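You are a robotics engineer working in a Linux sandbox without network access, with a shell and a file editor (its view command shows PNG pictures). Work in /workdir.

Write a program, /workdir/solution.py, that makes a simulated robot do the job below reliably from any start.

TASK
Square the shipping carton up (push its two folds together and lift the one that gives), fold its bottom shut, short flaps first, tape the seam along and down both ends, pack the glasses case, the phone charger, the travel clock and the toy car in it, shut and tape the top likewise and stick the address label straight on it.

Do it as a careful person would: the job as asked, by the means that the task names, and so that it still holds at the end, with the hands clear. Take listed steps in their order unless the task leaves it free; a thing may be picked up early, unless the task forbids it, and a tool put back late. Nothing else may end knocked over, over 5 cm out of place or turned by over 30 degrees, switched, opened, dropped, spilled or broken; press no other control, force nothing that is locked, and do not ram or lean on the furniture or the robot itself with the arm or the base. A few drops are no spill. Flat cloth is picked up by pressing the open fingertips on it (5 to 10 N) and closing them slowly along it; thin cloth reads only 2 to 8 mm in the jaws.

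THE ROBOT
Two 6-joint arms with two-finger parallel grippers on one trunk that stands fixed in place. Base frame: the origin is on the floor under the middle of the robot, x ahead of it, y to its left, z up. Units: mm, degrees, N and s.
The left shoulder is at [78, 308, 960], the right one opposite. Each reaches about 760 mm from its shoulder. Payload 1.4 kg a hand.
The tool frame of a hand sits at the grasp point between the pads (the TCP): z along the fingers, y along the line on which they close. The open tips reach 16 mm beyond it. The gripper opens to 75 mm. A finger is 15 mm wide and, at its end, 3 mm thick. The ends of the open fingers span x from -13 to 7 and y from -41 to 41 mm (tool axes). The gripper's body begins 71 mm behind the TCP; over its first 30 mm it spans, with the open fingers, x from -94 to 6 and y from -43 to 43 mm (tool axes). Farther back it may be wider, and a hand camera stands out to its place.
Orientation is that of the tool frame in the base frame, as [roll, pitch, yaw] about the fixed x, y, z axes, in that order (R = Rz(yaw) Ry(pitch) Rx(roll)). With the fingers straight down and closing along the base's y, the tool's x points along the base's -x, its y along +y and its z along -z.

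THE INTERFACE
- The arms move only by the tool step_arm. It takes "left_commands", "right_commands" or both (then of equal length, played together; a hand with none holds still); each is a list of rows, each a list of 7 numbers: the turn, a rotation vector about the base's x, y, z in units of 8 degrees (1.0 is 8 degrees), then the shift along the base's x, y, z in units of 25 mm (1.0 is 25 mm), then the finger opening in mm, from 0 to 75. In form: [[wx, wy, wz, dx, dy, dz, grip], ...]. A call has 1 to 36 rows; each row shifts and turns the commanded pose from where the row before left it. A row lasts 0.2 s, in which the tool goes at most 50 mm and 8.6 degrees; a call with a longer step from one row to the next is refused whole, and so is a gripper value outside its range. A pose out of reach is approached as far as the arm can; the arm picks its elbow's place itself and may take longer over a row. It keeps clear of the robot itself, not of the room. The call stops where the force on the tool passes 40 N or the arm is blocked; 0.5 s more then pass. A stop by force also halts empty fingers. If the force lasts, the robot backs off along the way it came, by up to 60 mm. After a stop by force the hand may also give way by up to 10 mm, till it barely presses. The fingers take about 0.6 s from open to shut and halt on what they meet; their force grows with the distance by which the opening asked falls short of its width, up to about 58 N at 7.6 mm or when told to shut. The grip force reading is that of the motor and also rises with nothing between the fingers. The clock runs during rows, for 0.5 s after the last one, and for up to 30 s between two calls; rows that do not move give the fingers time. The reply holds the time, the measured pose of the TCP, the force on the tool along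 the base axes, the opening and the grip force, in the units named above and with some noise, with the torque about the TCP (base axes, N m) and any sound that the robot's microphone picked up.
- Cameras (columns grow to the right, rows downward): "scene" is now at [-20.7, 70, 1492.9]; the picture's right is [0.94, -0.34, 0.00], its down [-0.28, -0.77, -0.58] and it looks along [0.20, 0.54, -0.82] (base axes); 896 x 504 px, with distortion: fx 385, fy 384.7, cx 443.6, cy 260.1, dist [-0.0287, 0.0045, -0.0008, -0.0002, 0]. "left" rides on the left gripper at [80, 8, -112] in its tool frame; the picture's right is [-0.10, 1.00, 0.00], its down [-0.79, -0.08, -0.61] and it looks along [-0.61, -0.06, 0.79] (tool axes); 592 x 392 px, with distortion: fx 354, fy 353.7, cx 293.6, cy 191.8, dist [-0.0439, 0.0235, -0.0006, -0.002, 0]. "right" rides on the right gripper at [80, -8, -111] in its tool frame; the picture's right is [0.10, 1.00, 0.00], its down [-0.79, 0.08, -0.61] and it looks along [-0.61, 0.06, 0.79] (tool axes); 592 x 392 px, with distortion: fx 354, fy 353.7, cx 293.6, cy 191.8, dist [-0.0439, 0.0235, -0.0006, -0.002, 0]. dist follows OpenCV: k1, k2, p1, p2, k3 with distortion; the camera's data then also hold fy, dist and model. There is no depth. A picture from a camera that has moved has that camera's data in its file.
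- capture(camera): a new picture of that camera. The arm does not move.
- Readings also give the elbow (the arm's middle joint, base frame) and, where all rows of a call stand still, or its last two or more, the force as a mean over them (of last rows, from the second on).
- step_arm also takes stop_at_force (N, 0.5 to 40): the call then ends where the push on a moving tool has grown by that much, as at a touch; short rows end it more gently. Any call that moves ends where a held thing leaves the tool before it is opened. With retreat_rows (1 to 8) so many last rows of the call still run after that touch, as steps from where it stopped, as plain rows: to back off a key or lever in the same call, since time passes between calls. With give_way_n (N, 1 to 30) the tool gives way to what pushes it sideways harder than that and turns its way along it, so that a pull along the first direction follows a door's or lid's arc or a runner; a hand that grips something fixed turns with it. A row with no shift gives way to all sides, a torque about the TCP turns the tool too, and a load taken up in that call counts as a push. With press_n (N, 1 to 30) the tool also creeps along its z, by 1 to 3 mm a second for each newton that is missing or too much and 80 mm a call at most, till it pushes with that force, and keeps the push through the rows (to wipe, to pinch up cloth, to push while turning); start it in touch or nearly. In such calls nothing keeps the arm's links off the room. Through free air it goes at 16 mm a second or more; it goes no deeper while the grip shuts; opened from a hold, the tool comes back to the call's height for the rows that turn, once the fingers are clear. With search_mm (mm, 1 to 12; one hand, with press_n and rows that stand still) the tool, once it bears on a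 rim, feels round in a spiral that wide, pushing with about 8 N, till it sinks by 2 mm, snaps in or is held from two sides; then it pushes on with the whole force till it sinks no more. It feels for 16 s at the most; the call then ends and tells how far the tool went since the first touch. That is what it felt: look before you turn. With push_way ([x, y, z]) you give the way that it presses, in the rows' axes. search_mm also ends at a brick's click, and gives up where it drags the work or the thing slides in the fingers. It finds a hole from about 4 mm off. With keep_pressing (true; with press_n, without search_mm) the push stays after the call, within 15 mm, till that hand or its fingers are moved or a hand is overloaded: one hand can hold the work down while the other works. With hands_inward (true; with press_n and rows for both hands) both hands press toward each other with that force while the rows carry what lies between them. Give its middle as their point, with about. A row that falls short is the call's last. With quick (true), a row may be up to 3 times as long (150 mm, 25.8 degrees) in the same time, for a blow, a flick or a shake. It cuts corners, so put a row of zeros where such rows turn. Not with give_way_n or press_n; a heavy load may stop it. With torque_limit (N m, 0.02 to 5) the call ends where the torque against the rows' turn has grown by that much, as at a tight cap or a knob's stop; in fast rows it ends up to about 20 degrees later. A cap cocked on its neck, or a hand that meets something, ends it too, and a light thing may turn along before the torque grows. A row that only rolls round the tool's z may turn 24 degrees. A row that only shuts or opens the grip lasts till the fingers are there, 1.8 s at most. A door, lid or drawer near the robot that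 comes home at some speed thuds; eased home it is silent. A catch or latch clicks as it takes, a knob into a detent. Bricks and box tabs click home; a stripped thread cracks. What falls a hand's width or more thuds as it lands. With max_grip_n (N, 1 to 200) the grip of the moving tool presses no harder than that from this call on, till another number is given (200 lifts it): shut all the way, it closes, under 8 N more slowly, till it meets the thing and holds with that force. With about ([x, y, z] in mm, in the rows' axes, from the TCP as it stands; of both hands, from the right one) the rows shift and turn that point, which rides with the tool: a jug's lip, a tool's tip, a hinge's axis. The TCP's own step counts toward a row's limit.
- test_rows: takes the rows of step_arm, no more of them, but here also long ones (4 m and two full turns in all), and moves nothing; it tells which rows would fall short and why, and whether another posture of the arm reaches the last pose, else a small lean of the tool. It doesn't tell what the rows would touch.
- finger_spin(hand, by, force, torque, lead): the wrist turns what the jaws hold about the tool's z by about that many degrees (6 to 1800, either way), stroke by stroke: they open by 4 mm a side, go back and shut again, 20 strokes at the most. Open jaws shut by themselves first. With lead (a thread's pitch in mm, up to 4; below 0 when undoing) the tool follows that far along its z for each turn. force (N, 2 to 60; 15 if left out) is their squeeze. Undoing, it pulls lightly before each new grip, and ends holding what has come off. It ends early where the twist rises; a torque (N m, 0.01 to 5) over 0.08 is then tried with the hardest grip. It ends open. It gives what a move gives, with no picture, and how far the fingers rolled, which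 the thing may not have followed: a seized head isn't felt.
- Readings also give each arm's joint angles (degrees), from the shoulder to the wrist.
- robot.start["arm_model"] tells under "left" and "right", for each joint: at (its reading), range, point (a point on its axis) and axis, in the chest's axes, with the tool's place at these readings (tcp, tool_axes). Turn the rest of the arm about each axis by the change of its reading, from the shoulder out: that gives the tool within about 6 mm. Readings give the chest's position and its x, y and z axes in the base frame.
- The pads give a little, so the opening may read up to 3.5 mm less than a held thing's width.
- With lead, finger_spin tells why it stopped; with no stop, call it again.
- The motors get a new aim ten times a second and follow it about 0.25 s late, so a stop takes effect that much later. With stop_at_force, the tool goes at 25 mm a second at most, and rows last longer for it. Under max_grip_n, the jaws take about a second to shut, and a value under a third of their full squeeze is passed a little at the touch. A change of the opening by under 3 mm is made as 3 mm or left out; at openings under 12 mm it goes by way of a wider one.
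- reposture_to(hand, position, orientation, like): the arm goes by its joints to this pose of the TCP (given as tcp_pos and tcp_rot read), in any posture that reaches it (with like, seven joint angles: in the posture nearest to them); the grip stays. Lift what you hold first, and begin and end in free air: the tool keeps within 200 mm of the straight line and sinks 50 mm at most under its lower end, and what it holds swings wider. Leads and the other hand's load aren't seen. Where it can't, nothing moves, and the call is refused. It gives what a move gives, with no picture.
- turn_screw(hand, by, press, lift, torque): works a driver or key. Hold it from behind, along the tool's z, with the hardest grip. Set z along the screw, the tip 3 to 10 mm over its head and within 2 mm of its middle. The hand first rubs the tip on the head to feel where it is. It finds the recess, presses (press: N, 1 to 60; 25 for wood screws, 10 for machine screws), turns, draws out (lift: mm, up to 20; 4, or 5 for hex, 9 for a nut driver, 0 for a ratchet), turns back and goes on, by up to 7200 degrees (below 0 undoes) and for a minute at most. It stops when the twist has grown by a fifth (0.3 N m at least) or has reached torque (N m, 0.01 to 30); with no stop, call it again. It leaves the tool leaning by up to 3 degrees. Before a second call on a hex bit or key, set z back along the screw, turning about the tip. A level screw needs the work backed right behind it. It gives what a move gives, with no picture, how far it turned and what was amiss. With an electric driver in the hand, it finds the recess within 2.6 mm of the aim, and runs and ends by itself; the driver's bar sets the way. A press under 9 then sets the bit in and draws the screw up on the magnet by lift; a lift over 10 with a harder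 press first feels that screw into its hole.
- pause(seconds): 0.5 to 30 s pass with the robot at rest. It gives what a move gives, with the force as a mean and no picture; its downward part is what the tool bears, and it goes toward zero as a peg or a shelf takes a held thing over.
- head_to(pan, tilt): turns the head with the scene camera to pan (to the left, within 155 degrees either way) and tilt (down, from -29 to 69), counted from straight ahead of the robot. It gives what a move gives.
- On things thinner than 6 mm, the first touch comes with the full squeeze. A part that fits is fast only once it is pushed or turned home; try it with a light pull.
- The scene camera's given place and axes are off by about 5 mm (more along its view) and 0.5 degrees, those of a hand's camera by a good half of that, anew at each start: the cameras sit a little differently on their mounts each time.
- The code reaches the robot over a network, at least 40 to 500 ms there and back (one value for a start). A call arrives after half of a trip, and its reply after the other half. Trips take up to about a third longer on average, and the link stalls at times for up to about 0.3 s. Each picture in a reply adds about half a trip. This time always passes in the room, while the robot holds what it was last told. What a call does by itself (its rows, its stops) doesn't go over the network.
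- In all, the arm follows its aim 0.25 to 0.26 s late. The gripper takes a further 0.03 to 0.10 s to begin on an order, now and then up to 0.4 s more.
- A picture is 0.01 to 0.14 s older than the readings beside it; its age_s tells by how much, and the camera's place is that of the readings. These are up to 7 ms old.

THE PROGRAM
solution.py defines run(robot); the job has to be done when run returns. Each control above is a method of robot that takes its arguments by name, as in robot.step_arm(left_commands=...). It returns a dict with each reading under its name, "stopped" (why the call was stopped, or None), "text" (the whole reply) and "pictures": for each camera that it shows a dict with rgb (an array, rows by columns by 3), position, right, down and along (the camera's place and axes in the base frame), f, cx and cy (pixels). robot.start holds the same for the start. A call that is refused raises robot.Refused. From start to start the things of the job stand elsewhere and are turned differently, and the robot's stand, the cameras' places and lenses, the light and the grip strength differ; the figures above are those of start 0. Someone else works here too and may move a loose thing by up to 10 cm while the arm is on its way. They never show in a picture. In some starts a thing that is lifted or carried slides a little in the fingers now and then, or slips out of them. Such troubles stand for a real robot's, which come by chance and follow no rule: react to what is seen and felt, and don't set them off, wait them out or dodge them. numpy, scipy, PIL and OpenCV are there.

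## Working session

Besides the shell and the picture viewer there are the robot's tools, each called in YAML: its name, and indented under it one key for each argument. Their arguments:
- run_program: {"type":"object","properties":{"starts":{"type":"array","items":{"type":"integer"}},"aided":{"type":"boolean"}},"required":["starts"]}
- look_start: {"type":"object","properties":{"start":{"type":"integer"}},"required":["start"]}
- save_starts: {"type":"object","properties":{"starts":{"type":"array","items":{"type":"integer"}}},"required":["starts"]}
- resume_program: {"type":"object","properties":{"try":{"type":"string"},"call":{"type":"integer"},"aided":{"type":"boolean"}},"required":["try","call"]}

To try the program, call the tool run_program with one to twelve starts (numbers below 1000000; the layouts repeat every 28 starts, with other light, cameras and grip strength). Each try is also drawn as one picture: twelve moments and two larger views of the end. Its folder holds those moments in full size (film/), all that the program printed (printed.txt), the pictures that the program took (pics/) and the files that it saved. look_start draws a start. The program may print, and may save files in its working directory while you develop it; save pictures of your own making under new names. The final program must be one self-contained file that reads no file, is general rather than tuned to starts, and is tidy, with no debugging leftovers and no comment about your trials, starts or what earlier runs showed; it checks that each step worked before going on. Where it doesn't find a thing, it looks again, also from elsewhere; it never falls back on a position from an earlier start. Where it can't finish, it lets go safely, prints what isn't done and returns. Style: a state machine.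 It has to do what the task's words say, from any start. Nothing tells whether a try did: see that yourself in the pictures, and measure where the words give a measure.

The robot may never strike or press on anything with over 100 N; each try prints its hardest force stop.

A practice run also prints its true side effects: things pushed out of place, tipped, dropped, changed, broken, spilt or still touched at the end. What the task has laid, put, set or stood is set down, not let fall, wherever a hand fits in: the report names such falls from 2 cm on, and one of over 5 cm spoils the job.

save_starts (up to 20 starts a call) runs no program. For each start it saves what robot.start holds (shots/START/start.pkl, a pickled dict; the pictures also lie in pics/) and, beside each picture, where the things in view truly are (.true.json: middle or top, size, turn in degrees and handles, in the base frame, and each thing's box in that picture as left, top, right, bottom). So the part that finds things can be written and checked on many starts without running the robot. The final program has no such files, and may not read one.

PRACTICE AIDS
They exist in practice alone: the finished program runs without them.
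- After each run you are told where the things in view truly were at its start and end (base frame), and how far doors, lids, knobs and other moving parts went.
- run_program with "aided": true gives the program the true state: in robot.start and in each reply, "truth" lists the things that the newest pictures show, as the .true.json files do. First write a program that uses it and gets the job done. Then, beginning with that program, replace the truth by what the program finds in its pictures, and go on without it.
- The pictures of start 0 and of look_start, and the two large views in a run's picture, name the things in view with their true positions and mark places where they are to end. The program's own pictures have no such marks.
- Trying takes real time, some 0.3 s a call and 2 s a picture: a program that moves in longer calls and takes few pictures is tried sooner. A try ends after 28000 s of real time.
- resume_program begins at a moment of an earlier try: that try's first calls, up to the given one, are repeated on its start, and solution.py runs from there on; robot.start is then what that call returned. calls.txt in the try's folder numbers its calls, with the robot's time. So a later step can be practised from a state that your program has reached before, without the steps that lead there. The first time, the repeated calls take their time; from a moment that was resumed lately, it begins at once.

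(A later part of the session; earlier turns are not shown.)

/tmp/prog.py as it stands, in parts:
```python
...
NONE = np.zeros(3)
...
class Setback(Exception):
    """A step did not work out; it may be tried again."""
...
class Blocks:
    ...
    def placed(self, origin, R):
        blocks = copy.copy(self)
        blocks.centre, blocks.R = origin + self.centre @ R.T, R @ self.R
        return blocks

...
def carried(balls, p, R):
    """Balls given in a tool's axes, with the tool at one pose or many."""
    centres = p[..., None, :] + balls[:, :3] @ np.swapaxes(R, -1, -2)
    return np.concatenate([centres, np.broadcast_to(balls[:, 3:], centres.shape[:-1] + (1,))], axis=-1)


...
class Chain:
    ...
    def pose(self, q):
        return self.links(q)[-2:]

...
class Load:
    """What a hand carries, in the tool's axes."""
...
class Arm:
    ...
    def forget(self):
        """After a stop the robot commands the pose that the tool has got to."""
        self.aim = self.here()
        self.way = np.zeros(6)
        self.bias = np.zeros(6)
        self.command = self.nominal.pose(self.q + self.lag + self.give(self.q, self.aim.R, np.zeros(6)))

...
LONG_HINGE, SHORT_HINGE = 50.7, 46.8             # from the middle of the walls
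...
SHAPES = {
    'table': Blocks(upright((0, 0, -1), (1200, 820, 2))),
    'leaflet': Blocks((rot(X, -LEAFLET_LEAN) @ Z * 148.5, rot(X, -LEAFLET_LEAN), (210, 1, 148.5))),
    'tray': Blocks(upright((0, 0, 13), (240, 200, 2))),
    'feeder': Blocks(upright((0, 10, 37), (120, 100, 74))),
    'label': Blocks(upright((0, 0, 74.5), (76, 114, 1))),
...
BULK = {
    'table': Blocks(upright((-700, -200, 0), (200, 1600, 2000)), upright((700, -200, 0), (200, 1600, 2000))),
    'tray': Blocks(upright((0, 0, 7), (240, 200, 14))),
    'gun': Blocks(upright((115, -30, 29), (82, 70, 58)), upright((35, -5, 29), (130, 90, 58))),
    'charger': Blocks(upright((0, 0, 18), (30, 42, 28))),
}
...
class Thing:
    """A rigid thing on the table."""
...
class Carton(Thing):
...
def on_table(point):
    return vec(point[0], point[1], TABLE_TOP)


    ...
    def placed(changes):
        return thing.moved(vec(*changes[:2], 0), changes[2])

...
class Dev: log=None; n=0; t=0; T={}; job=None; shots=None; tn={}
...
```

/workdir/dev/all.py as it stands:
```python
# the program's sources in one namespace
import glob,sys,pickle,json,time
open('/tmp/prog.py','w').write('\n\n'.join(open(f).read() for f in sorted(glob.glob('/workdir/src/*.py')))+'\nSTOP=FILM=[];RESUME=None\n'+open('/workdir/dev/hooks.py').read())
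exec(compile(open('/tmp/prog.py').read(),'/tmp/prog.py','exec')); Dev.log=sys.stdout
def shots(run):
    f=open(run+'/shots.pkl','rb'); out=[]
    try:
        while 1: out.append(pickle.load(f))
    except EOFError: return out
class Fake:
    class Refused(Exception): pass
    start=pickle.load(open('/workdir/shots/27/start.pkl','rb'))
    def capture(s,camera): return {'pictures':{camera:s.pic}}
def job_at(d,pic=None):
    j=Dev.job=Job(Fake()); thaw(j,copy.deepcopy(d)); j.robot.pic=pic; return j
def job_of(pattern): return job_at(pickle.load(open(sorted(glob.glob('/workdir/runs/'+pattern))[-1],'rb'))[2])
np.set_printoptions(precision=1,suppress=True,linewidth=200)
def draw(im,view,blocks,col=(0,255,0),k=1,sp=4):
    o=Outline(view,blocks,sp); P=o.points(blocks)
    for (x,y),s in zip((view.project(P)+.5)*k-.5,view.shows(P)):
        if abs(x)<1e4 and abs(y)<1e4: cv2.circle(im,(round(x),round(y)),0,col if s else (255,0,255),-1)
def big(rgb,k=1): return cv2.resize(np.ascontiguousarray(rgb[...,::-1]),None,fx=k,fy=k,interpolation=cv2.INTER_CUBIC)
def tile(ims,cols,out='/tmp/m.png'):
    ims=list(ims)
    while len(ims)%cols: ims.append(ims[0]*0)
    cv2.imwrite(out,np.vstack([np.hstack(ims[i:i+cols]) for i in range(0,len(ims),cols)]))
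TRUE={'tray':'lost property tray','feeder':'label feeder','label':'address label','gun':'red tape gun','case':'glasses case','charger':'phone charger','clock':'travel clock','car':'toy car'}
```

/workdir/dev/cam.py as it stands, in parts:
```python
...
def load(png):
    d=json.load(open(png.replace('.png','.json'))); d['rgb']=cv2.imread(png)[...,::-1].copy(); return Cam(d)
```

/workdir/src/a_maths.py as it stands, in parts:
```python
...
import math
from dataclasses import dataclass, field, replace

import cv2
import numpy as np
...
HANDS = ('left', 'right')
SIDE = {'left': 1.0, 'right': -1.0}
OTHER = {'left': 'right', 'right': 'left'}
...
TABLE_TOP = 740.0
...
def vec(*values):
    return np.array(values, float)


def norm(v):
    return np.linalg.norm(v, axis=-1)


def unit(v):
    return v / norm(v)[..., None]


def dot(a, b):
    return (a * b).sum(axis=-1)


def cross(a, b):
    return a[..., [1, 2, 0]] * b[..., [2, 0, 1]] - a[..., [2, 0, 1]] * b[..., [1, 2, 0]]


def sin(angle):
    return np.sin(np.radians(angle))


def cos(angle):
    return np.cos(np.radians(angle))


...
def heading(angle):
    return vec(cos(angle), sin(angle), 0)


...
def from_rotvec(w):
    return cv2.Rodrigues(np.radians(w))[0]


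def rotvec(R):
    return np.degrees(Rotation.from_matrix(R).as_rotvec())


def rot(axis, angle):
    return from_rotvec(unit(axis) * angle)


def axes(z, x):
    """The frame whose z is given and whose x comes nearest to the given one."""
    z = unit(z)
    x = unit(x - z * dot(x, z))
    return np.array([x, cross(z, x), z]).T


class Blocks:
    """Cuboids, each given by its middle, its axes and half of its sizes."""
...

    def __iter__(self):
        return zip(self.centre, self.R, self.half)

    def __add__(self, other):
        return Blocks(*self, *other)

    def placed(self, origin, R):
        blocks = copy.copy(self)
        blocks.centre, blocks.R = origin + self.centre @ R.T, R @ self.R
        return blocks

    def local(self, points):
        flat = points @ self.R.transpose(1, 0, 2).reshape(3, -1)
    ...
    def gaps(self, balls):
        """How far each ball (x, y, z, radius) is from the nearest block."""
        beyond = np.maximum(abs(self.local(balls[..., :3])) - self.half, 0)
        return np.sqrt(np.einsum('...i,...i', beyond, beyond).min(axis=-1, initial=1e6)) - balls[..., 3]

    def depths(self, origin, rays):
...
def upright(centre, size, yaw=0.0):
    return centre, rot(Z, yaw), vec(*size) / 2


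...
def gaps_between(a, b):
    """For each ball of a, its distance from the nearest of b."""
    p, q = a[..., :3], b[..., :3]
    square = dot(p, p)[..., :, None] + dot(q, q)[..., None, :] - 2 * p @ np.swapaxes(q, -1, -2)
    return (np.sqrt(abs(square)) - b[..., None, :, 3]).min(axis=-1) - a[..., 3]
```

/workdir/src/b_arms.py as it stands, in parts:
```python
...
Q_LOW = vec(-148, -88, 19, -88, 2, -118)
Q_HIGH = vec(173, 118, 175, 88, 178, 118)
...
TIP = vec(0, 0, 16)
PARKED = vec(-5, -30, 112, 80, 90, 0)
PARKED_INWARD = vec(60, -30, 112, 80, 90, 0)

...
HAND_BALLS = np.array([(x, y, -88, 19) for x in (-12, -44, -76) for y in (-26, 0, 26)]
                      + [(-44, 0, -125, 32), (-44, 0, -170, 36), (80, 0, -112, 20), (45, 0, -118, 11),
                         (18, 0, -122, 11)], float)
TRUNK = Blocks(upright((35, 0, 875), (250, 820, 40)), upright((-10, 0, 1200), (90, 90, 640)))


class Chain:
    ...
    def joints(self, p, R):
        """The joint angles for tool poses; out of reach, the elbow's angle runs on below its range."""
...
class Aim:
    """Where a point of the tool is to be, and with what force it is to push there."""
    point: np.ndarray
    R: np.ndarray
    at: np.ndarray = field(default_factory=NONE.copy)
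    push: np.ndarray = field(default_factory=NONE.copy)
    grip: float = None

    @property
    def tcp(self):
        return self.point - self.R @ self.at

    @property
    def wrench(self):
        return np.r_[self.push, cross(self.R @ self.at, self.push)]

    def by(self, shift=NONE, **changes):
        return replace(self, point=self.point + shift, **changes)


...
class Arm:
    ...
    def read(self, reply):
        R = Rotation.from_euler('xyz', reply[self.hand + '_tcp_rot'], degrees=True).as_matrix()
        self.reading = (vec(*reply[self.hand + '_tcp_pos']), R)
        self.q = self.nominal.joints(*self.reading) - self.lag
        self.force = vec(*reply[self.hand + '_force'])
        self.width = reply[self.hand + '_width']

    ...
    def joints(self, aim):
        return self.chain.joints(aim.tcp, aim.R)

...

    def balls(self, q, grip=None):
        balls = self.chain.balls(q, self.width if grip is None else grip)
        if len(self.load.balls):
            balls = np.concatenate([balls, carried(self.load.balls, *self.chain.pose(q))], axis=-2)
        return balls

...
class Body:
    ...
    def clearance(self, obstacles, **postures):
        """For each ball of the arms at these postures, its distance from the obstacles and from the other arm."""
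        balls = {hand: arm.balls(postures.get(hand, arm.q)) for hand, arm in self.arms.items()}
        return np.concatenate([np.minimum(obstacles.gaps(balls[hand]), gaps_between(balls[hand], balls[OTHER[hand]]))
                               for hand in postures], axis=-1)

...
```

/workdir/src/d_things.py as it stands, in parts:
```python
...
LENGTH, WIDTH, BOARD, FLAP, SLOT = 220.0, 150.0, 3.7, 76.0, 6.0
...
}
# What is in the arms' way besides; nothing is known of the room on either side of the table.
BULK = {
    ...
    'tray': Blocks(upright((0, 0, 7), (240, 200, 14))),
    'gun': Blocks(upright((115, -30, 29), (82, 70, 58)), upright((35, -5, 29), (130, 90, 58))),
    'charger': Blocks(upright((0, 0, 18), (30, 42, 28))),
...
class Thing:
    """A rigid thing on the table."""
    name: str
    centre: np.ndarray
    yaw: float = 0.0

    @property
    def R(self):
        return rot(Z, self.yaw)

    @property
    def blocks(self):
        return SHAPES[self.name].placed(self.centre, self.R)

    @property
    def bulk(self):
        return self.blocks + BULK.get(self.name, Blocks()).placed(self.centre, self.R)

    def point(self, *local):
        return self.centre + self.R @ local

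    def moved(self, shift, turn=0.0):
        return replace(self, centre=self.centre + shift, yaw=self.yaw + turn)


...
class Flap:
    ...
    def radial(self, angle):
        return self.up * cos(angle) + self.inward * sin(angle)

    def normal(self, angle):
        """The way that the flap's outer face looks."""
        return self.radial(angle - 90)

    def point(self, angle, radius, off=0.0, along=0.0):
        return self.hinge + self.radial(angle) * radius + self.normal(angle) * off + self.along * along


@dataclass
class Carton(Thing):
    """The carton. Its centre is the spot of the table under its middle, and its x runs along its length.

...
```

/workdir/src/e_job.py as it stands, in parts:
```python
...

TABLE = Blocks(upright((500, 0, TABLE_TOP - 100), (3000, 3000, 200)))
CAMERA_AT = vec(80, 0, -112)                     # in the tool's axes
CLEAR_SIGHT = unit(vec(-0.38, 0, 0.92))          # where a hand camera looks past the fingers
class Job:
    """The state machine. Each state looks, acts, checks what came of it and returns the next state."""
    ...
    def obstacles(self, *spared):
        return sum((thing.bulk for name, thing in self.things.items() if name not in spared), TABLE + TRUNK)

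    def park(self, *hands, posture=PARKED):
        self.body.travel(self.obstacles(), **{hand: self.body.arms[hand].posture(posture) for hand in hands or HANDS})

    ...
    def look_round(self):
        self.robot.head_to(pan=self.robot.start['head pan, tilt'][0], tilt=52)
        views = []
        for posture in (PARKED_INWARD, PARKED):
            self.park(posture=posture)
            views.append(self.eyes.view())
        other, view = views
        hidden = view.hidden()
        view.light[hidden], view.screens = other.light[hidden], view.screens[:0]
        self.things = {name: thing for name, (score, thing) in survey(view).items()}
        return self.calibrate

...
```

```bash
cd /workdir && git init -q 2>/dev/null; cd src && mv e_job.py g_job.py && mv d_things.py e_things.py && mv c_sight.py d_sight.py && python3 - <<'EOF'
def sub(f,*pairs):
    s=open(f).read()
    for a,b in zip(pairs[::2],pairs[1::2]):
        assert s.count(a)==1,(f,a,s.count(a)); s=s.replace(a,b)
    open(f,'w').write(s)
open('/workdir/dev/ed.py','w').write('''import glob
def sub(f,*pairs):
    f=f if '/' in f else glob.glob('/workdir/src/*%s*.py'%f)[0]; s=open(f).read()
    for a,b in zip(pairs[::2],pairs[1::2]):
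        assert s.count(a)==1,(f,a,s.count(a)); s=s.replace(a,b)
    open(f,'w').write(s)
def put(f,text,after=None):
    """replace (or add) each def/class in text, at its indentation"""
    import re
    f=f if '/' in f else glob.glob('/workdir/src/*%s*.py'%f)[0]; L=open(f).read().rstrip('\\n').split('\\n')
    N=text.strip('\\n').split('\\n'); ind=len(N[0])-len(N[0].lstrip())
    def spans(L):
        out={}
        for i,l in enumerate(L):
            m=re.match(' {%d}(def|class) (\\\\w+)'%ind,l)
            if m:
                a=i
                while a and L[a-1].strip().startswith('@'): a-=1
                b=i+1
                while b<len(L) and (not L[b].strip() or len(L[b])-len(L[b].lstrip())>ind): b+=1
                while not L[b-1].strip(): b-=1
                out.setdefault(m[2],[]).append((a,b))
        return out
    for name,((a,b),) in spans(N).items():
        S=spans(L)
        if name in S: assert len(S[name])==1,name; (c,d),=S[name]; L[c:d]=N[a:b]
        else: d=S[after][-1][1] if after else len(L); L[d:d]=['']*(1 if ind else 2)+N[a:b]
        after=name
    open(f,'w').write('\\n'.join(L)+'\\n')
''')
sub('a_maths.py',
"    return vec(cos(angle), sin(angle), 0)","    return X * cos(angle) + Y * sin(angle)",
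"    return cv2.Rodrigues(np.radians(w))[0]","    return cv2.Rodrigues(np.radians(w))[0] if w.ndim == 1 else Rotation.from_rotvec(np.radians(w)).as_matrix()",
"""    z = unit(z)
    x = unit(x - z * dot(x, z))
    return np.array([x, cross(z, x), z]).T
""","""    z, x = np.broadcast_arrays(unit(z), x)
    y = unit(cross(z, x))
    return np.stack([cross(y, z), y, z], axis=-1)


def times(R, v):
    return (R @ v[..., None])[..., 0]


def leaning(toward, lean):
    \"\"\"Downward, but for a lean toward a level direction.\"\"\"
    return toward * sin(lean) - Z * cos(lean)
""",
"from dataclasses import dataclass, field, replace\n","from dataclasses import dataclass, field, replace\nfrom functools import cached_property, partial\n",
"""        beyond = np.maximum(abs(self.local(balls[..., :3])) - self.half, 0)
        return np.sqrt(np.einsum('...i,...i', beyond, beyond).min(axis=-1, initial=1e6)) - balls[..., 3]
""","""        points = np.ascontiguousarray(balls[..., :3].reshape(-1, 3).T, np.float32)
        local = self.R.transpose(0, 2, 1).astype(np.float32) @ points
        local -= np.einsum('bi,bij->bj', self.centre, self.R)[..., None].astype(np.float32)
        beyond = np.maximum(abs(local) - self.half[..., None].astype(np.float32), 0)
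        return np.sqrt((beyond ** 2).sum(axis=1).min(axis=0, initial=1e6)).reshape(balls.shape[:-1]) - balls[..., 3]
""",
"""        return Blocks(*self, *other)
""","""        blocks = copy.copy(self)
        blocks.centre, blocks.R, blocks.half = (np.concatenate(pair) for pair in (
            (self.centre, other.centre), (self.R, other.R), (self.half, other.half)))
        return blocks
""","""    def __iter__(self):
        return zip(self.centre, self.R, self.half)

""","")
sub('b_arms.py',"PARKED = vec(-5, -30, 112, 80, 90, 0)\nPARKED_INWARD = vec(60, -30, 112, 80, 90, 0)","PARKED = vec(-5, -30, 80, 50, 90, 0)",
'''to push there."""''','''to push there; near is what it works on."""''',
"    grip: float = None\n","    grip: float = None\n    near: Blocks = field(default_factory=Blocks)\n",
"return self.point - self.R @ self.at","return self.point - times(self.R, self.at)",
"(90, 90, 640)))\n","(90, 90, 640)))\nTABLE = Blocks(upright((500, 0, TABLE_TOP - 100), (3000, 3000, 200)))\n")
sub('e_things.py',"""    @property
    def R(self):""","""    @cached_property
    def R(self):""","""    @property
    def frame(self):""","""    @cached_property
    def frame(self):""")
EOF
cat > c_plan.py <<'EOF'
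# ---------------------------------------------------------------- planning

AMPLE, SCANT = 25.0, 6.0                         # room beyond which more is no better, and the least that will do
# How much nearer than the forearm each ball may come to the work: the fingertips touch it.
LEEWAY = np.r_[np.repeat((99, 99, 22, 17, 15, 14, 14, 14), 2), [12] * (len(HAND_BALLS) + 2), [0] * 7]


class Ways:
    """The paths that a hand may take: a function of some numbers, and the lowest, best and highest of each."""

    def __init__(self, path, *ranges):
        self.path = path
        self.low, self.best, self.high = np.array(ranges, float).T

    def draw(self, rng, about, spread, count=300):
        reach = (self.high - self.low) * spread
        low, high = np.maximum(self.low, about - reach), np.minimum(self.high, about + reach)
        return np.vstack([about, rng.uniform(low, high, (count, len(about)))])

    def oddness(self, numbers):
        return 16 * (((numbers - self.best) / (self.high - self.low + 1e-9)) ** 2).sum(axis=1)


@dataclass
class Choice:
    """One of a hand's ways, and the room that it leaves to joint limits, obstacles and the other arm."""
    ways: Ways
    numbers: np.ndarray
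    room: float = -1e3
    merit: float = -1e3
    balls: np.ndarray = None

    @property
    def aims(self):
        return self.ways.path(*self.numbers)


def choose(arm, ways, numbers, obstacles, other):
    """The best of some ways, given the other arm's balls at each aim of its path."""
    aims = ways.path(*numbers.T[..., None])
    q = np.stack([np.broadcast_to(arm.joints(aim), (len(numbers), 6)) for aim in aims], axis=1)
    room = np.minimum((q - Q_LOW) * (3, 3, 0.9, 3, 3, 3), (Q_HIGH - q) * 3).min(axis=(1, 2), initial=AMPLE)
    kept = np.argsort(-np.minimum(room + AMPLE * (np.arange(len(room)) == 0), 12), kind='stable')[:50]
    numbers, q, room = numbers[kept], q[kept], room[kept]
    balls = []
    for k, aim in enumerate(aims):
        balls.append(arm.balls(q[:, k], aim.grip))
        near = (aim.near + TABLE).gaps(balls[-1][:, :len(LEEWAY)]) + LEEWAY
        room = np.minimum(room, np.minimum(near.min(axis=1), obstacles.gaps(balls[-1]).min(axis=1)))
    balls = np.stack(balls, axis=1)
    if other is not None:
        room = np.minimum(room, gaps_between(balls, other).min(axis=(1, 2)) - 6)
    merit = room - ways.oddness(numbers)
    best = merit.argmax()
    return Choice(ways, numbers[best], room[best], merit[best], balls[best])


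def plan(body, obstacles, ways, spreads=(1, 1, 0.3, 0.1)):
    """A choice for each hand that has ways; the hands choose in turn, ever nearer to their last choice."""
    rng = np.random.default_rng(0)
    chosen = {hand: Choice(ways[hand], ways[hand].best) for hand in ways}
    for spread, hand in itertools.product(spreads, ways):
        idle = body.arms[OTHER[hand]]
        other = chosen[idle.hand].balls if idle.hand in ways else idle.balls(idle.q)
        numbers = ways[hand].draw(rng, chosen[hand].numbers, spread)
        chosen[hand] = choose(body.arms[hand], ways[hand], numbers, obstacles, other)
    return chosen


def least(chosen, measure='room'):
    return min(getattr(choice, measure) for choice in chosen.values())
EOF
cd ../dev && python3 - <<'EOF'
from ed import *
sub('things','''    @property
    def blocks(self):
        blocks = []
        for side in range(4):
            flaps = self.flap(side), self.flap(side, -1)
            for flap, angle in zip(flaps, (self.upper[side], self.lower[side])):
                blocks.append((flap.point(angle, FLAP / 2), np.c_[flap.along, flap.normal(angle), flap.radial(angle)],
                               (flap.length / 2, BOARD / 2, FLAP / 2)))
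            blocks.append(((flaps[0].hinge + flap.hinge) / 2, np.c_[flap.along, flap.inward, flap.up],
                           ((flap.length + SLOT) / 2, BOARD / 2, norm(flaps[0].hinge - flap.hinge) / 2)))
        return Blocks(*blocks)
''','''    @cached_property
    def blocks(self):
        blocks = []
        for side in range(4):
            upper, lower = self.flap(side), self.flap(side, -1)
            blocks += [upper.block(self.upper[side]), lower.block(self.lower[side]),
                       ((upper.hinge + lower.hinge) / 2, np.transpose([upper.along, upper.inward, upper.up]),
                        ((upper.length + SLOT) / 2, BOARD / 2, norm(upper.hinge - lower.hinge) / 2))]
        return Blocks(*blocks)

    def tipped(self):
        """The carton after a quarter turn that takes its top to its +y."""
        if self.lying:
            return replace(self, lying=False)
        upper, lower = (tuple(angles[side] for side in (0, 3, 2, 1)) for angles in (self.lower, self.upper))
        return replace(self, lying=True, upper=upper, lower=lower, corner=180 - self.corner)
''','''self.along * along
''','''self.along * along

    def block(self, angle):
        return (self.point(angle, FLAP / 2), np.transpose([self.along, self.normal(angle), self.radial(angle)]),
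                (self.length / 2, BOARD / 2, FLAP / 2))
''')
open('../src/f_moves.py','w').write('''# ---------------------------------------------------------------- how the hands may do each step
# Each function here gives, for one or both hands, the ways among which the planner chooses.

def dragging(carton, goal):
    """Both hands press on the flat carton and slide it."""
    def path(side, apart, across, lean, toward, roll):
        R = axes(leaning(heading(toward), lean), heading(toward + roll))
        spot = X * -side * apart + Y * across + Z * 11
        return [Aim(at.centre + times(at.R, spot) + Z * up, rot(Z, at.yaw - carton.yaw) @ R, TIP, grip=0)
                for at, up in ((carton, 40), (carton, 0), (goal, 0), (goal, 40))]

    return {hand: Ways(partial(path, SIDE[hand]), (80, 120, 150), (-35, 0, 35), (0, 0, 40), (-70, 0, 70),
                       (90, 180, 270)) for hand in HANDS}


def pin(carton, lean, depth, aside):
    """Shut fingertips on the strip of the flat carton's lower layer that shows in front of the short flap."""
    u, v, _ = carton.R.T
    point = carton.flap(3).point(0, FLAP - depth, -BOARD / 2, 15)
    return Aim(point, axes(leaning(v, lean) + u * sin(aside), -u), TIP, grip=0)


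def on_fold(carton, corner, lean, aside):
    """An open hand's lower fingertip behind the right fold, when the walls have opened so far."""
    u, v, _ = carton.R.T
    foot = carton.point((LENGTH - WIDTH * cos(carton.corner)) / 2, -28, 2)
    out = (WIDTH - 3) * cos(corner) + max(0, corner - 60) * 0.25
    up = WIDTH * sin(corner) - min(corner / 4, 13)
    return Aim(foot + u * out + Z * up, axes(leaning(-u, lean) + v * sin(aside), -v), TIP - Y * 38, grip=75)


def squaring(carton):
    """The left hand holds the lower layer down, the right pushes its fold toward the other and lifts it."""
    u, v, _ = carton.R.T

    def opened(corner):
        return replace(carton, corner=corner).moved(u * WIDTH / 2 * (cos(corner) - cos(carton.corner))).blocks

    def left(lean, aside):
        return [pin(carton, 28, -20, aside), pin(carton, 28, 5, aside).by(near=opened(22)), pin(carton, lean, -20, aside),
                *(pin(carton, lean, 14, aside).by(near=opened(corner)) for corner in (50, 90, 135))]

    def right(*lean):
        return [on_fold(carton, 0, *lean).by(u * 20), on_fold(carton, 22, *lean), on_fold(carton, 0, *lean),
                *(on_fold(carton, corner, *lean) for corner in (50, 90, 150))]

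    return {'left': Ways(left, (40, 48, 55), (-5, 0, 35)), 'right': Ways(right, (18, 25, 40), (-10, 0, 40))}


def carrying(carton, goal, side):
    """Open fingertips on two opposite walls lift the carton to its goal, which may be a quarter turn on."""
    carton = replace(carton, corner=90)
    (middle, frame), (end, last) = carton.frame, replace(goal, corner=90).frame
    swing, tips = rotvec(last @ frame.T), goal.lying != carton.lying

    def path(wall, into, round_wall, face, along):
        flap = carton.flap(wall)
        down = Z * -cos(round_wall) + cross(flap.inward, Z) * sin(round_wall)
        R = axes(down * cos(into) + flap.inward * sin(into), down * -np.sign(face))
        spot = (flap.hinge + carton.flap(wall, -1).hinge) / 2 - flap.inward * 5 + flap.along * along - middle
        aims = []
        for share, up, off in ((0, 0, 25), (0, 0, 0), (0, 12, 0), (0.25, 12 + 32 * tips, 0), (0.5, 12 + 42 * tips, 0),
                               (0.75, 12 + 32 * tips, 0), (1, 12, 0), (1, -2, 0), (1, 0, 25)):
            turn = from_rotvec(swing * share)
            point = middle + (end - middle) * share + Z * up + times(turn, spot - flap.inward * off)
            aims.append(Aim(point, turn @ R, TIP, turn @ flap.inward * (0 if off else SQUEEZE), 75))
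        aims[1].near = carton.blocks
        return aims

    return {hand: Ways(partial(path, wall), (10, 60, 80), (-120, 0, 120), (-1, 0.01, 1), (0, 0, 0))
            for hand, wall in (('left', (side + 2) % 4), ('right', side))}
''')
sub('moves','chooses.\n','chooses.\n\nSQUEEZE = 7.0                                    # with which the hands carry the carton between them\n\n')
sub('job',"TABLE = Blocks(upright((500, 0, TABLE_TOP - 100), (3000, 3000, 200)))\n","","TABLE + TRUNK)","TRUNK)",'''        views = []
        for posture in (PARKED_INWARD, PARKED):
            self.park(posture=posture)
            views.append(self.eyes.view())
        other, view = views
        hidden = view.hidden()
        view.light[hidden], view.screens = other.light[hidden], view.screens[:0]
''','''        self.park()
        view = self.eyes.view()
''')
sub('arms',"np.minimum(obstacles.gaps(balls[hand]), gaps_between(balls[hand], balls[OTHER[hand]]))\n                               for hand in postures]","np.minimum((obstacles + TABLE).gaps(balls[hand]),\n                                          gaps_between(balls[hand], balls[OTHER[hand]])) for hand in postures]")
EOF
cat > p3.py <<'EOF'
from all import *
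j=Job(Fake()); ob=TRUNK
def show(ch): return '%3.0f/%3.0f'%tuple(ch[h].merit for h in HANDS)
def table(name,f,yaws,xs=(400,450,500,550),ys=(-80,0,80,160)):
    t=time.time(); print('##',name)
    for yaw in yaws:
        for x in xs: print(yaw,x,*[show(plan(j.body,ob,f(vec(x,y,740),yaw),(1,1,.3))) for y in ys],sep='  ')
    print('t %.2f'%((time.time()-t)/len(yaws)/len(xs)/len(ys)))
if __name__=='__main__':
    table('square',lambda c,y:squaring(Carton('carton',c+heading(y)*75,y)),(-105,-90,-75))
    L=lambda c,y:Carton('carton',c,y,corner=90)
    table('tip',lambda c,y:carrying(L(c,y),L(c,y).tipped(),0),(-90,-70))
EOF
python3 p3.py
```

```text
## square
-105  400  -36/ 25  -36/ 25  -36/ 25  -36/ 25
-105  450  -11/ 25  -12/ 25  -12/ 25  -19/ 21
-105  500   15/ 25   14/ 25   13/ 24    9/ 14
-105  550   17/ 25   17/ 25   17/ 20   14/  8
-90  400  -36/ 25  -36/ 25  -36/ 25  -36/ 25
-90  450  -15/ 25  -15/ 25  -15/ 25  -15/ 24
-90  500   16/ 25   16/ 25   16/ 24   14/ 17
-90  550   17/ 25   17/ 24   17/ 22   16/  9
-75  400  -36/ 25  -36/ 25  -36/ 25  -36/ 25
-75  450    7/ 25   10/ 25   10/ 25   10/ 23
-75  500   17/ 24   17/ 25   17/ 24   17/ 19
-75  550   16/ 21   17/ 22   17/ 20   16/  6
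t 0.04
## tip
-90  400   24/ 23   23/ 23   23/ 24   21/ 24
-90  450   24/ 23   23/ 23   22/ 24   11/ 24
-90  500   24/ 18   23/ 23   19/ 23   -6/ 24
-90  550   23/  4   23/ 23    5/ 22  -25/ 23
-70  400   25/-10   25/  1   23/ 22   16/ 23
-70  450   25/-26   24/-14   24/  8   23/ 17
-70  500   25/-38   24/-24   24/-18   23/-10
-70  550   24/-43   24/-34   24/-31   23/-33
t 0.05
```

```bash
cd /workdir/dev && python3 - <<'EOF'
from ed import *
sub('moves',"pin(carton, lean, 14, aside)","pin(carton, lean, lean / 4, aside)","(40, 48, 55), (-5, 0, 35)","(32, 46, 55), (-5, 0, 35)")
put('job','''
    def plan(self, ways, *spared):
        chosen = plan(self.body, self.obstacles('carton', *spared), ways)
        if least(chosen) < SCANT:
            raise Setback('the hands have no room')
        return chosen

    def best_spot(self, ways_at, margin, *spared):
        """Where the carton leaves the hands most room for a step; it stays where it is if that will do."""
        carton, table, obstacles = self.things['carton'], self.things['table'], self.obstacles('carton', *spared)
        rng = np.random.default_rng(0)
        outline = replace(carton, centre=NONE, yaw=0).blocks.balls()

        def merit(spot, to_beat):
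            balls = carried(outline, spot.centre, spot.R)
            on_top = ((balls[:, :3] - table.centre) @ table.R[:, 1]).min() + SHAPES['table'].half[0, 1] + 40
            room = min(obstacles.gaps(balls).min() - margin, on_top, AMPLE)
            effort = norm(spot.centre - carton.centre) / 60 + abs(spot.yaw - carton.yaw) / 25 + 4 * (spot is not carton)
            if room - effort > to_beat:
                room = min(room, least(plan(self.body, obstacles, ways_at(spot), (1, 0.3)), 'merit'))
            return room - effort

        best = (merit(carton, -np.inf), carton)
        for spread in np.geomspace(120, 12, 160):
            spot = best[1].moved(vec(*rng.normal(0, spread, 2), 0), rng.normal(0, spread / 4))
            best = max(best, (merit(spot, best[0]), spot), key=lambda pair: pair[0])
        return best[1]
''','obstacles')
open('all.py','a').write('''
def layouts(pat='05[12]_*'):
    for run in sorted(glob.glob('/workdir/runs/'+pat),key=lambda r:int(r.split('start')[1])):
        s=int(run.split('start')[1]); f='/workdir/runs/layout%02d.pkl'%s
        if not os.path.exists(f):
            S=shots(run); j=job_at(S[-1][3]); T={t['name']:t for e in S[::-1] for t in e[4]}
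            for n,t in TRUE.items():
                if t in T: j.things[n]=Thing(n,on_table(T[t]['centre']),T[t]['yaw'])
            pickle.dump({n:(t.centre,t.yaw) for n,t in j.things.items()},open(f,'wb'))
    for f in sorted(glob.glob('/workdir/runs/layout*.pkl')):
        j=Dev.job=Job(Fake()); j.things={n:(Carton if n=='carton' else Thing)(n,*t) for n,t in pickle.load(open(f,'rb')).items()}
        for a in j.body.arms.values(): a.q=PARKED.copy(); a.forget()
        yield int(f[-6:-4]),j
def brief(ch): return ' '.join('%s %.0f/%.0f %s'%(h[0],c.room,c.merit,c.numbers.round().astype(int)) for h,c in ch.items())
def where(c): return '(%.0f %.0f %.0f)'%(*c.centre[:2],c.yaw)
''')
EOF
cat > p4.py <<'EOF'
from all import *
for s,j in layouts():
    c=j.things['carton']; t=time.time(); ob=j.obstacles('carton'); g=j.best_spot(squaring,0)
    print(s,where(c),where(g),'gap %.0f'%ob.gaps(g.blocks.balls()).min(),brief(plan(j.body,ob,squaring(g))),'| drag %.0f'%least(plan(j.body,ob,dragging(c,g))),end=' | ')
    c=replace(g,corner=90).moved(g.R@vec(-75,10,0)); print(brief(plan(j.body,ob,carrying(c,c.tipped(),0))),'%.1fs'%(time.time()-t))
EOF
python3 p4.py
```

```text
1 (487 -146 -124) (487 -146 -124) gap 0 l 1/1 [44 -1] r 1/1 [24 -2] | drag 10 | l -42/-49 [  30 -119    0    0] r 25/25 [62 28  0  0] 0.2s
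2 (526 128 -58) (461 65 -83) gap 0 l 16/10 [33  3] r 1/0 [25  9] | drag 10 | l 18/15 [ 41 -72   0   0] r 25/24 [67 65  0  0] 2.4s
3 (436 60 -112) (436 60 -112) gap 0 l 1/-0 [40  5] r 1/1 [25  0] | drag 11 | l -31/-41 [ 17 -89   1   0] r 25/25 [59 15  0  0] 0.2s
4 (419 193 -49) (419 193 -49) gap 0 l -3/-3 [46 -5] r -1/-8 [34 28] | drag 10 | l -8/-9 [ 48 -31   0   0] r -28/-34 [ 33 108   0   0] 3.2s
5 (436 8 -104) (436 8 -104) gap 0 l 2/-3 [34  5] r 1/1 [24 -2] | drag 11 | l -17/-21 [ 39 -88   0   0] r 25/25 [62 23  0  0] 0.2s
6 (504 -43 -101) (504 -43 -101) gap 0 l 1/1 [44 -1] r 1/1 [25  0] | drag 11 | l -17/-22 [ 41 -95   0   0] r 25/24 [60 60  0  0] 0.2s
7 (526 156 -80) (454 75 -88) gap 0 l 10/5 [34 -4] r 1/0 [26  8] | drag 10 | l 14/10 [ 45 -79   1   0] r 19/18 [58 64  0  0] 1.6s
8 (482 130 -76) (482 130 -76) gap 0 l 1/1 [44 -1] r -0/-4 [29 24] | drag 11 | l -10/-12 [ 47 -71   0   0] r 23/19 [79 75  0  0] 0.7s
9 (465 155 -87) (443 127 -59) gap 0 l 1/1 [46 -2] r 0/-1 [26 15] | drag 11 | l -0/-1 [ 66 -44   0   0] r -17/-20 [45 98  0  0] 3.6s
10 (489 -0 -96) (482 15 -98) gap 0 l 1/1 [44 -1] r 1/0 [23  7] | drag 11 | l -19/-22 [ 47 -91   0   0] r 25/24 [65 40  0  0] 1.0s
11 (523 93 -95) (491 32 -93) gap 0 l 1/1 [44 -1] r 1/0 [26  8] | drag 10 | l 7/4 [ 48 -86   0   0] r 25/24 [62 63  0  0] 1.8s
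12 (428 -10 -117) (428 -10 -117) gap 0 l 1/0 [41  2] r 1/1 [24 -2] | drag 11 | l -34/-40 [ 29 -95   0   0] r 25/25 [63 21  0  0] 0.2s
13 (383 33 -125) (398 32 -127) gap 0 l 1/0 [40  1] r 1/1 [24 -4] | drag 11 | l -33/-44 [ 13 -92   1   0] r 25/25 [60 10  0  0] 0.7s
27 (447 -52 -89) (447 -52 -89) gap 0 l 2/-3 [34 -5] r 1/1 [24 -2] | drag 11 | l 12/11 [ 58 -66   0   0] r 25/23 [70 64  0  0] 0.2s
```

```bash
cd /workdir/dev && python3 - <<'EOF'
from ed import *
sub('things',"return self.blocks + BULK.get(self.name, Blocks()).placed(self.centre, self.R)","return BULK[self.name].placed(self.centre, self.R) if self.name in BULK else self.blocks",
"'gun': Blocks(upright((115,","'gun': SHAPES['gun'] + Blocks(upright((115,","# What is in the arms' way besides; nothing","# What is in the arms' way, where that is more; nothing")
EOF
python3 p4.py
```

```text
1 (487 -146 -124) (490 -139 -138) gap 27 l 17/17 [45  7] r 21/19 [18  5] | drag 25 | l -42/-53 [  14 -119    0    0] r 25/25 [59 18  0  0] 2.4s
2 (526 128 -58) (499 117 -72) gap 78 l 17/17 [45  7] r 23/16 [35 23] | drag 25 | l 23/21 [ 48 -71   0   0] r 14/10 [73 97  0  0] 2.6s
3 (436 60 -112) (469 72 -126) gap 17 l 17/17 [45  7] r 24/21 [34  5] | drag 25 | l -34/-45 [ 11 -92   0   0] r 25/25 [58  3  0  0] 1.0s
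4 (419 193 -49) (429 231 -54) gap 45 l 2/2 [48 -4] r 14/1 [38 32] | drag 25 | l -5/-8 [ 40 -51   0   0] r -28/-33 [ 40 110   0   0] 3.7s
5 (436 8 -104) (471 10 -125) gap 29 l 17/17 [45  7] r 25/25 [27  1] | drag 25 | l -37/-47 [ 11 -93   0   0] r 25/25 [58  3  0  0] 1.6s
6 (504 -43 -101) (524 2 -103) gap 54 l 17/17 [45  7] r 19/17 [27 14] | drag 25 | l -24/-30 [ 35 -97   1   0] r 25/24 [71 34  0  0] 2.4s
7 (526 156 -80) (460 145 -92) gap 5 l 9/5 [36  4] r 8/2 [31 26] | drag 25 | l -7/-15 [ 26 -83   1   0] r 25/24 [67 36  0  0] 2.0s
8 (482 130 -76) (482 130 -76) gap 86 l 17/15 [40  5] r 20/14 [35 21] | drag 25 | l -10/-12 [ 47 -71   0   0] r 25/23 [58 90  0  0] 3.4s
9 (465 155 -87) (451 156 -60) gap 2 l 13/9 [34 -3] r 15/11 [32 21] | drag 25 | l -3/-4 [ 58 -50   0   0] r -21/-26 [ 70 120   0   0] 1.2s
10 (489 -0 -96) (508 5 -85) gap 10 l 17/17 [45  7] r 12/12 [25  9] | drag 25 | l -10/-13 [ 46 -72   0   0] r 25/23 [72 77  0  0] 0.9s
11 (523 93 -95) (523 93 -95) gap 29 l 15/15 [46  3] r 18/11 [33 26] | drag 25 | l -31/-35 [ 36 -95   0   0] r 25/24 [72 46  0  0] 2.0s
12 (428 -10 -117) (478 -6 -121) gap 27 l 17/17 [45  7] r 25/25 [26  2] | drag 25 | l -39/-49 [  16 -102    1    0] r 25/25 [59 15  0  0] 1.5s
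13 (383 33 -125) (404 14 -123) gap 17 l 17/13 [38 14] r 25/25 [25 -8] | drag 25 | l -33/-43 [ 10 -90   0   0] r 25/25 [59  7  0  0] 1.2s
27 (447 -52 -89) (493 -51 -95) gap 23 l 17/17 [44  7] r 25/25 [25  2] | drag 25 | l -5/-7 [ 65 -84   0   0] r 25/24 [62 63  0  0] 2.3s
```

```bash
cd /workdir/dev && python3 - <<'EOF'
from ed import *
put('moves','''
def with_flaps(carton, **angles):
    """The carton with its upper flaps at these angles: short and long, or far and near for one long flap."""
    names = (('short',), ('far', 'long'), ('short',), ('near', 'long'))
    return replace(carton, upper=tuple(next((angles[name] for name in own if name in angles), old)
                                       for own, old in zip(names, carton.upper)))


def folding_short(carton, shallow=None):
    """An open hand's leading finger folds a short flap in; astride the wall, the jaws then crease it beyond flat."""
    def path(side, into, across, face):
        flap = carton.flap(side)
        closing = flap.radial(90 - into)
        z = rot(closing, across) @ flap.radial(180 - into)
        R = axes(z, cross(closing * np.sign(face), z))

        def tip(point, grip, push, angle):
            return Aim(point, R, TIP + Y * np.sign(face) * grip / 2, push, grip, with_flaps(carton, short=angle).blocks)

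        crease = ((44, 20, 64), (40, 34, 52), (38, 36, 46)) if side == shallow else ((42, 25, 60), (32, 42, 40), (27, 44, 30))
        return [tip(flap.point(0, 58, 32), 75, NONE, 0),
                *(tip(flap.point(angle, 58 - angle / 12, 6), 75, flap.normal(angle) * -3.5, angle) for angle in (0, 30, 60, 90)),
                *(tip(flap.point(90, inside, -below), grip, Z * -4, 150) for inside, below, grip in crease),
                tip(flap.point(90, 42, -25), 64, NONE, 150), tip(flap.point(90, 45, 25), 75, NONE, 90),
                tip(flap.point(90, -30, 40), 75, NONE, 90)]

    return {hand: Ways(partial(path, side), (0, 12, 22), (-50, 0, 50), (-1, 0.01, 1))
            for hand, side in zip(HANDS, (2, 0))}


def folding_long(carton, along=0.0):
    """Shut fingertips fold a long flap down; it takes most force where it rides up on the short flaps."""
    def path(side, into, across, roll):
        flap = carton.flap(side)
        R = axes(leaning(flap.inward, into) + flap.along * np.tan(np.radians(across)), heading(roll))
        return [Aim(flap.point(angle, 60, off) + carton.R[:, 0] * along, R, TIP, flap.normal(angle) * -force, 0,
                    with_flaps(carton, short=90, long=angle).blocks)
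                for angle, off, force in ((0, 30, 0), (0, 6, 4), (15, 6, 6), (30, 6, 9), (36, 6, 10), (46, 6, 8),
                                          (62, 6, 7), (76, 6, 7), (89, 6, 7))]

    return {hand: Ways(partial(path, side), (0, 25, 50), (-45, 0, 45), (0, 180, 360))
            for hand, side in zip(HANDS, (1, 3))}


class GunGrip:
    """The tape gun in the left hand, whose fingers slant along the handle toward the roller."""

    def __init__(self, slant):
        self.tool = axes(leaning(X, slant), -X)

    def in_tool(self, point):
        return times(np.swapaxes(self.tool, -1, -2), point - GUN_HOLD)

    def lying(self, gun):
        return Aim(gun.point(*GUN_HOLD), gun.R @ self.tool)

    def rolling(self, point, ahead, lean, push=NONE):
        """With the roller's middle at a point, and the handle leaning ahead from the upright."""
        down = leaning(-ahead, lean)
        across = cross(Z, ahead)
        gun = np.stack(np.broadcast_arrays(down, cross(across, down), across), axis=-1)
        return Aim(point, gun @ self.tool, self.in_tool(GUN_ROLLER), push, 0)

    @property
    def load(self):
        return Load(5.4, self.in_tool(vec(25, -2, 29)), np.c_[self.in_tool(GUN_BALLS[:, :3]), GUN_BALLS[:, 3]])


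def on_seam(carton, along, up):
    return carton.frame[0] + carton.R @ vec(along, 0, LONG_HINGE + BOARD / 2 + up)


def holding_shut(carton, along, lean, toward, face):
    """Open fingertips bring both long flaps down, one on either side of the seam."""
    way = heading(carton.yaw + toward)
    R = axes(leaning(way, lean), way * -np.sign(face))
    return [Aim(on_seam(carton, 0, up) + carton.R[:, 0] * along, R, TIP, Z * -force, grip, with_flaps(carton, long=angle).blocks)
            for up, grip, force, angle in ((62, 75, 0, 50), (30, 72, 6, 60), (15, 60, 12, 75), (3, 50, 17, 90))]


def taping(carton, grip):
    """The roller goes up the far end, along the seam and down the near end, while the other hand holds the flaps."""
    ahead = -carton.R[:, 0]

    def gun(lean):
        return [grip.rolling(on_seam(carton, along, up), ahead, tilt + 0 * lean)
                for along, up, tilt in ((150, -45, lean), (126, -45, lean), (126, 20, lean), (80, 12, lean))]

    def gun2(lean):
        return [grip.rolling(on_seam(carton, along, up), ahead, tilt + 0 * lean)
                for along, up, tilt in ((-126, 12, 56), (-126, -48, 56), (-130, -48, 33))]
    return {'left': Ways(lambda lean: gun(lean) + gun2(lean), (15, 35, 47)),
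            'right': Ways(lambda *n: (lambda h: [h[-1]] * 4 + [h[0].by(carton.R[:, 0] * 170)] * 3)(holding_shut(carton, *n)), (-95, -70, -40), (35, 55, 75), (130, 180, 230), (1, 1, 1))}
''')
sub('moves','between them\n','''between them
GUN_HOLD, GUN_ROLLER = vec(-55, -17, 29), vec(143, -52, 29)
GUN_BALLS = np.array([(*vec(35, 8, 29) + 30 * heading(angle), 30) for angle in range(0, 360, 60)]
                     + [(143, -52, z, 13) for z in (13, 29, 45)] + [(125, -30, 13, 14), (125, -30, 45, 14), (100, -25, 29, 26)]
                     + [(x, -17, 29, 17) for x in range(-140, -20, 25)] + [(x, -48, 3, 6) for x in range(-30, 120, 36)], float)
''')
put('job','''
    def best_spot(self, ways_at, margin, *spared):
        """Where the carton leaves the hands most room for a step; it stays where it is if that will do."""
        carton, table, obstacles = self.things['carton'], self.things['table'], self.obstacles('carton', *spared)
        rng = np.random.default_rng(0)
        outline = replace(carton, centre=NONE, yaw=0).blocks.balls(40)

        def merit(spot, to_beat):
            balls = carried(outline, spot.centre, spot.R)
            on_top = ((balls[:, :3] - table.centre) @ table.R[:, 1]).min() + SHAPES['table'].half[0, 1] + 45
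            room = min(obstacles.gaps(balls).min() - margin, on_top, AMPLE)
            effort = norm(spot.centre - carton.centre) / 60 + abs(spot.yaw - carton.yaw) / 25 + 4 * (spot is not carton)
            if room - effort > max(to_beat, -10):
                return min(room, least(plan(self.body, obstacles, ways_at(spot), (1, 0.3)), 'merit')) - effort
            return -1e3

        best = (merit(carton, -1e3), carton)
        for spread in [None] * 500 + list(np.geomspace(40, 6, 60)):
            if spread:
                spot = best[1].moved(vec(*rng.normal(0, spread, 2), 0), rng.normal(0, spread / 3))
            else:
                spot = replace(carton, centre=on_table(rng.uniform((340, -200), (600, 280))), yaw=rng.uniform(-140, 0))
            best = max(best, (merit(spot, best[0]), spot), key=lambda pair: pair[0])
        return best[1]
''')
EOF
cat > p5.py <<'EOF'
from p3 import *
S=lambda c,y,**k:Carton('carton',c,y,False,90,**k); shut=(90,)*4
xs=(420,470,520); ys=(-100,0,100,180)
table('short bottom',lambda c,y:folding_short(S(c,y)),(-90,-65,-40),xs,ys)
table('short top',lambda c,y:folding_short(S(c,y,lower=shut)),(-90,-65,-40),xs,ys)
table('long bottom',lambda c,y:folding_long(S(c,y)),(-65,-35),xs,ys)
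EOF
python3 p5.py
```

```text
## short bottomTraceback (most recent call last):
  File "/workdir/dev/p5.py", line 4, in <module>
    table('short bottom',lambda c,y:folding_short(S(c,y)),(-90,-65,-40),xs,ys)
    ~~~~~^^^^^^^^^^^^^^^^^^^^^^^^^^^^^^^^^^^^^^^^^^^^^^^^^^^^^^^^^^^^^^^^^^^^^
  File "/workdir/dev/p3.py", line 7, in table
    for x in xs: print(yaw,x,*[show(plan(j.body,ob,f(vec(x,y,740),yaw),(1,1,.3))) for y in ys],sep='  ')
                                    ~~~~^^^^^^^^^^^^^^^^^^^^^^^^^^^^^^^^^^^^^^^^
  File "/tmp/prog.py", line 579, in plan
    chosen[hand] = choose(body.arms[hand], ways[hand], numbers, obstacles, other)
                   ~~~~~~^^^^^^^^^^^^^^^^^^^^^^^^^^^^^^^^^^^^^^^^^^^^^^^^^^^^^^^^
  File "/tmp/prog.py", line 553, in choose
    aims = ways.path(*numbers.T[..., None])
  File "/tmp/prog.py", line 1112, in path
    z = rot(closing, across) @ flap.radial(180 - into)
        ~~~~~~~~~~~~~~~~~~~~~^~~~~~~~~~~~~~~~~~~~~~~~~
ValueError: matmul: Input operand 1 has a mismatch in its core dimension 0, with gufunc signature (n?,k),(k,m?)->(n?,m?) (size 301 is different from 3)
```

```bash
cd /workdir/dev && python3 - <<'EOF'
from ed import *
put('moves','''
def folding_short(carton, shallow=None):
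    """An open hand's leading finger folds a short flap in; astride the wall, the jaws then crease it beyond flat."""
    near = with_flaps(carton, short=170).blocks

    def path(side, into, across, face):
        flap = carton.flap(side)
        closing = flap.radial(90 - into)
        z = times(rot(closing, across), flap.radial(180 - into))
        R = axes(z, cross(closing * np.sign(face), z))

        def tip(point, push=NONE, grip=75):
            return Aim(point, R, TIP + Y * np.sign(face) * grip / 2, push, grip, near)

        crease = SHALLOW_CREASE if side == shallow else DEEP_CREASE
        return [tip(flap.point(0, 58, 32)),
                *(tip(flap.point(angle, 58 - angle / 12, 6), flap.normal(angle) * -3.5) for angle in (0, 30, 60, 90)),
                *(tip(flap.point(90, inside, -below), Z * -4, grip) for inside, below, grip in crease),
                tip(flap.point(90, 42, -25), grip=64), tip(flap.point(90, 45, 30)), tip(flap.point(90, -30, 45))]

    return {hand: Ways(partial(path, side), (0, 12, 22), (-50, 0, 50), (-1, 0.01, 1))
            for hand, side in zip(HANDS, (2, 0))}


def folding_long(carton, along=0.0):
    """Shut fingertips fold a long flap down; it takes most force where it rides up on the short flaps."""
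    shut = with_flaps(carton, short=90, long=90).blocks

    def path(side, into, across, roll):
        flap = carton.flap(side)
        R = axes(leaning(flap.inward, into) + flap.along * np.tan(np.radians(across)), heading(roll))
        return [Aim(flap.point(angle, 60, off) + carton.R[:, 0] * along, R, TIP, flap.normal(angle) * -force, 0,
                    shut + Blocks(flap.block(angle)))
                for angle, off, force in ((0, 30, 0), (0, 6, 4), (15, 6, 6), (33, 6, 10), (48, 6, 8), (68, 6, 7), (89, 6, 7))]

    return {hand: Ways(partial(path, side), (0, 25, 50), (-45, 0, 45), (0, 180, 360))
            for hand, side in zip(HANDS, (1, 3))}
''')
sub('moves','between them\n','''between them
# The leading fingertip's way in creasing a short flap: inside the hinge, below it, and the jaws' opening.
DEEP_CREASE = (42, 25, 60), (32, 42, 40), (27, 44, 30)
SHALLOW_CREASE = (44, 18, 66), (42, 28, 58), (40, 33, 52)
''')
EOF
python3 p5.py
```

```text
## short bottom
-90  420   21/ 20   21/ 20   21/ 20   21/ 21
-90  470   21/ 20   21/ 20   21/ 21   21/ 20
-90  520   21/ 21   21/ 21   21/ 21   21/ 18
-65  420   21/ 21   21/ 21   21/ 21   21/ 19
-65  470   21/ 20   21/ 20   21/ 19   21/ 14
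-65  520   21/ 16   21/ 16   21/ 13   21/  4
-40  420   20/ 16   20/ 15   21/  9   21/ -2
-40  470   20/ -1   20/ -2   21/ -7   21/-21
-40  520   20/-23   20/-20   21/-32   21/-56
t 0.06
## short top
-90  420   21/ 20   21/ 20   21/ 20   21/ 20
-90  470   21/ 20   21/ 20   21/ 20   21/ 21
-90  520   21/ 20   21/ 20   21/ 21   21/ 20
-65  420   21/ 20   21/ 20   21/ 21   21/ 21
-65  470   21/ 21   21/ 21   21/ 21   21/ 19
-65  520   21/ 19   21/ 19   21/ 19   21/ 13
-40  420   20/ 19   20/ 19   21/ 16   21/  8
-40  470   20/ 11   20/  9   21/  1   21/ -7
-40  520   20/ -8   21/ -7   21/-16   21/-35
t 0.06
## long bottom
-65  420   17/ 20   18/ 20   18/ 20   15/ 20
-65  470    8/ 16   12/ 20   12/ 18   11/ 17
-65  520  -17/ 14    5/ 13    5/ 13   -4/ 16
-35  420   20/ 21   20/ 21   19/ 21   20/ 20
-35  470   20/ 22   20/ 21   19/ 20   18/ 19
-35  520   19/ 22   20/ 24   19/ 20   18/ 20
t 0.04
```

```bash
cd /workdir/dev && python3 - <<'EOF'
from ed import *
sub('arms','''    def balls(self, q, grip=None):
        balls = self.chain.balls(q, self.width if grip is None else grip)
        if len(self.load.balls):
            balls = np.concatenate([balls, carried(self.load.balls, *self.chain.pose(q))], axis=-2)
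        return balls''','''    def balls(self, q, grip=None, load=None):
        balls, load = self.chain.balls(q, self.width if grip is None else grip), load or self.load
        if len(load.balls):
            balls = np.concatenate([balls, carried(load.balls, *self.chain.pose(q))], axis=-2)
        return balls''')
sub('plan',"""*ranges):
        self.path = path""","""*ranges, load=None):
        self.path, self.load = path, load""","aim.grip))","aim.grip, ways.load))")
sub('moves',"(15, 35, 47))","(15, 35, 47), load=grip.load)")
EOF
cat > p5.py <<'EOF'
from p3 import *
S=lambda c,y,**k:Carton('carton',c,y,False,90,**k); shut=(90,)*4
for sl in (42,48,54):
  print(sl); g=GunGrip(sl)
  for x in (420,470,520):
    out=[]
    for y in (-100,0,100,180):
      r=[]
      for yaw in range(-66,0,6):
        ch=[plan(j.body,ob,taping(S(vec(x,y,740),yaw,lower=lo),g),(1,1,.3)) for lo in ((0,)*4,shut)]; r.append((min(map(least,ch)),yaw,*map(least,ch),ch[0]['left'].numbers[0],ch[1]['left'].numbers[0]))
      out.append('yaw%3d %3.0f %3.0f b%2.0f %2.0f'%max(r)[1:])
    print(x,*out,sep=' | ')
EOF
python3 p5.py
```

```text
42
420 | yaw-66 -29 -35 b45 46 | yaw-66 -29 -29 b44 44 | yaw-42 -29 -29 b44 44 | yaw-48 -60 -75 b35 35
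470 | yaw-66 -29 -35 b45 46 | yaw-66 -29 -17 b44 20 | yaw-42 -29 -29 b44 44 | yaw-48 -32 -31 b38 38
520 | yaw-60 -29 -30 b43 45 | yaw-54 -29 -29 b44 44 | yaw-60 -29 -29 b45 45 | yaw-48 -17 -35 b19 47
48
420 | yaw-60 -26 -29 b43 47 | yaw-66 -24 -16 b41 21 | yaw-48 -25 -25 b43 43 | yaw-18 -87 -31 b35 21
470 | yaw-60 -26 -26 b43 43 | yaw-60 -25 -25 b43 43 | yaw-42 -27 -27 b43 43 | yaw-36 -33 -18 b44 19
520 | yaw-60 -24 -28 b42 44 | yaw-66 -26 -26 b46 46 | yaw-54 -25 -25 b43 43 | yaw-48 -19 -25 b20 43
54
420 | yaw-60 -25 -25 b45 45 | yaw-48 -25 -25 b45 45 | yaw-42 -30 -29 b37 37 | yaw-18 -86 -31 b35 22
470 | yaw-66 -25 -24 b44 42 | yaw-42 -27 -27 b45 45 | yaw-42 -25 -24 b42 42 | yaw-42 -25 -25 b44 44
520 | yaw-66 -25 -25 b45 42 | yaw-48 -28 -27 b46 45 | yaw-48 -25 -25 b45 44 | yaw-48 -30 -30 b41 41
```

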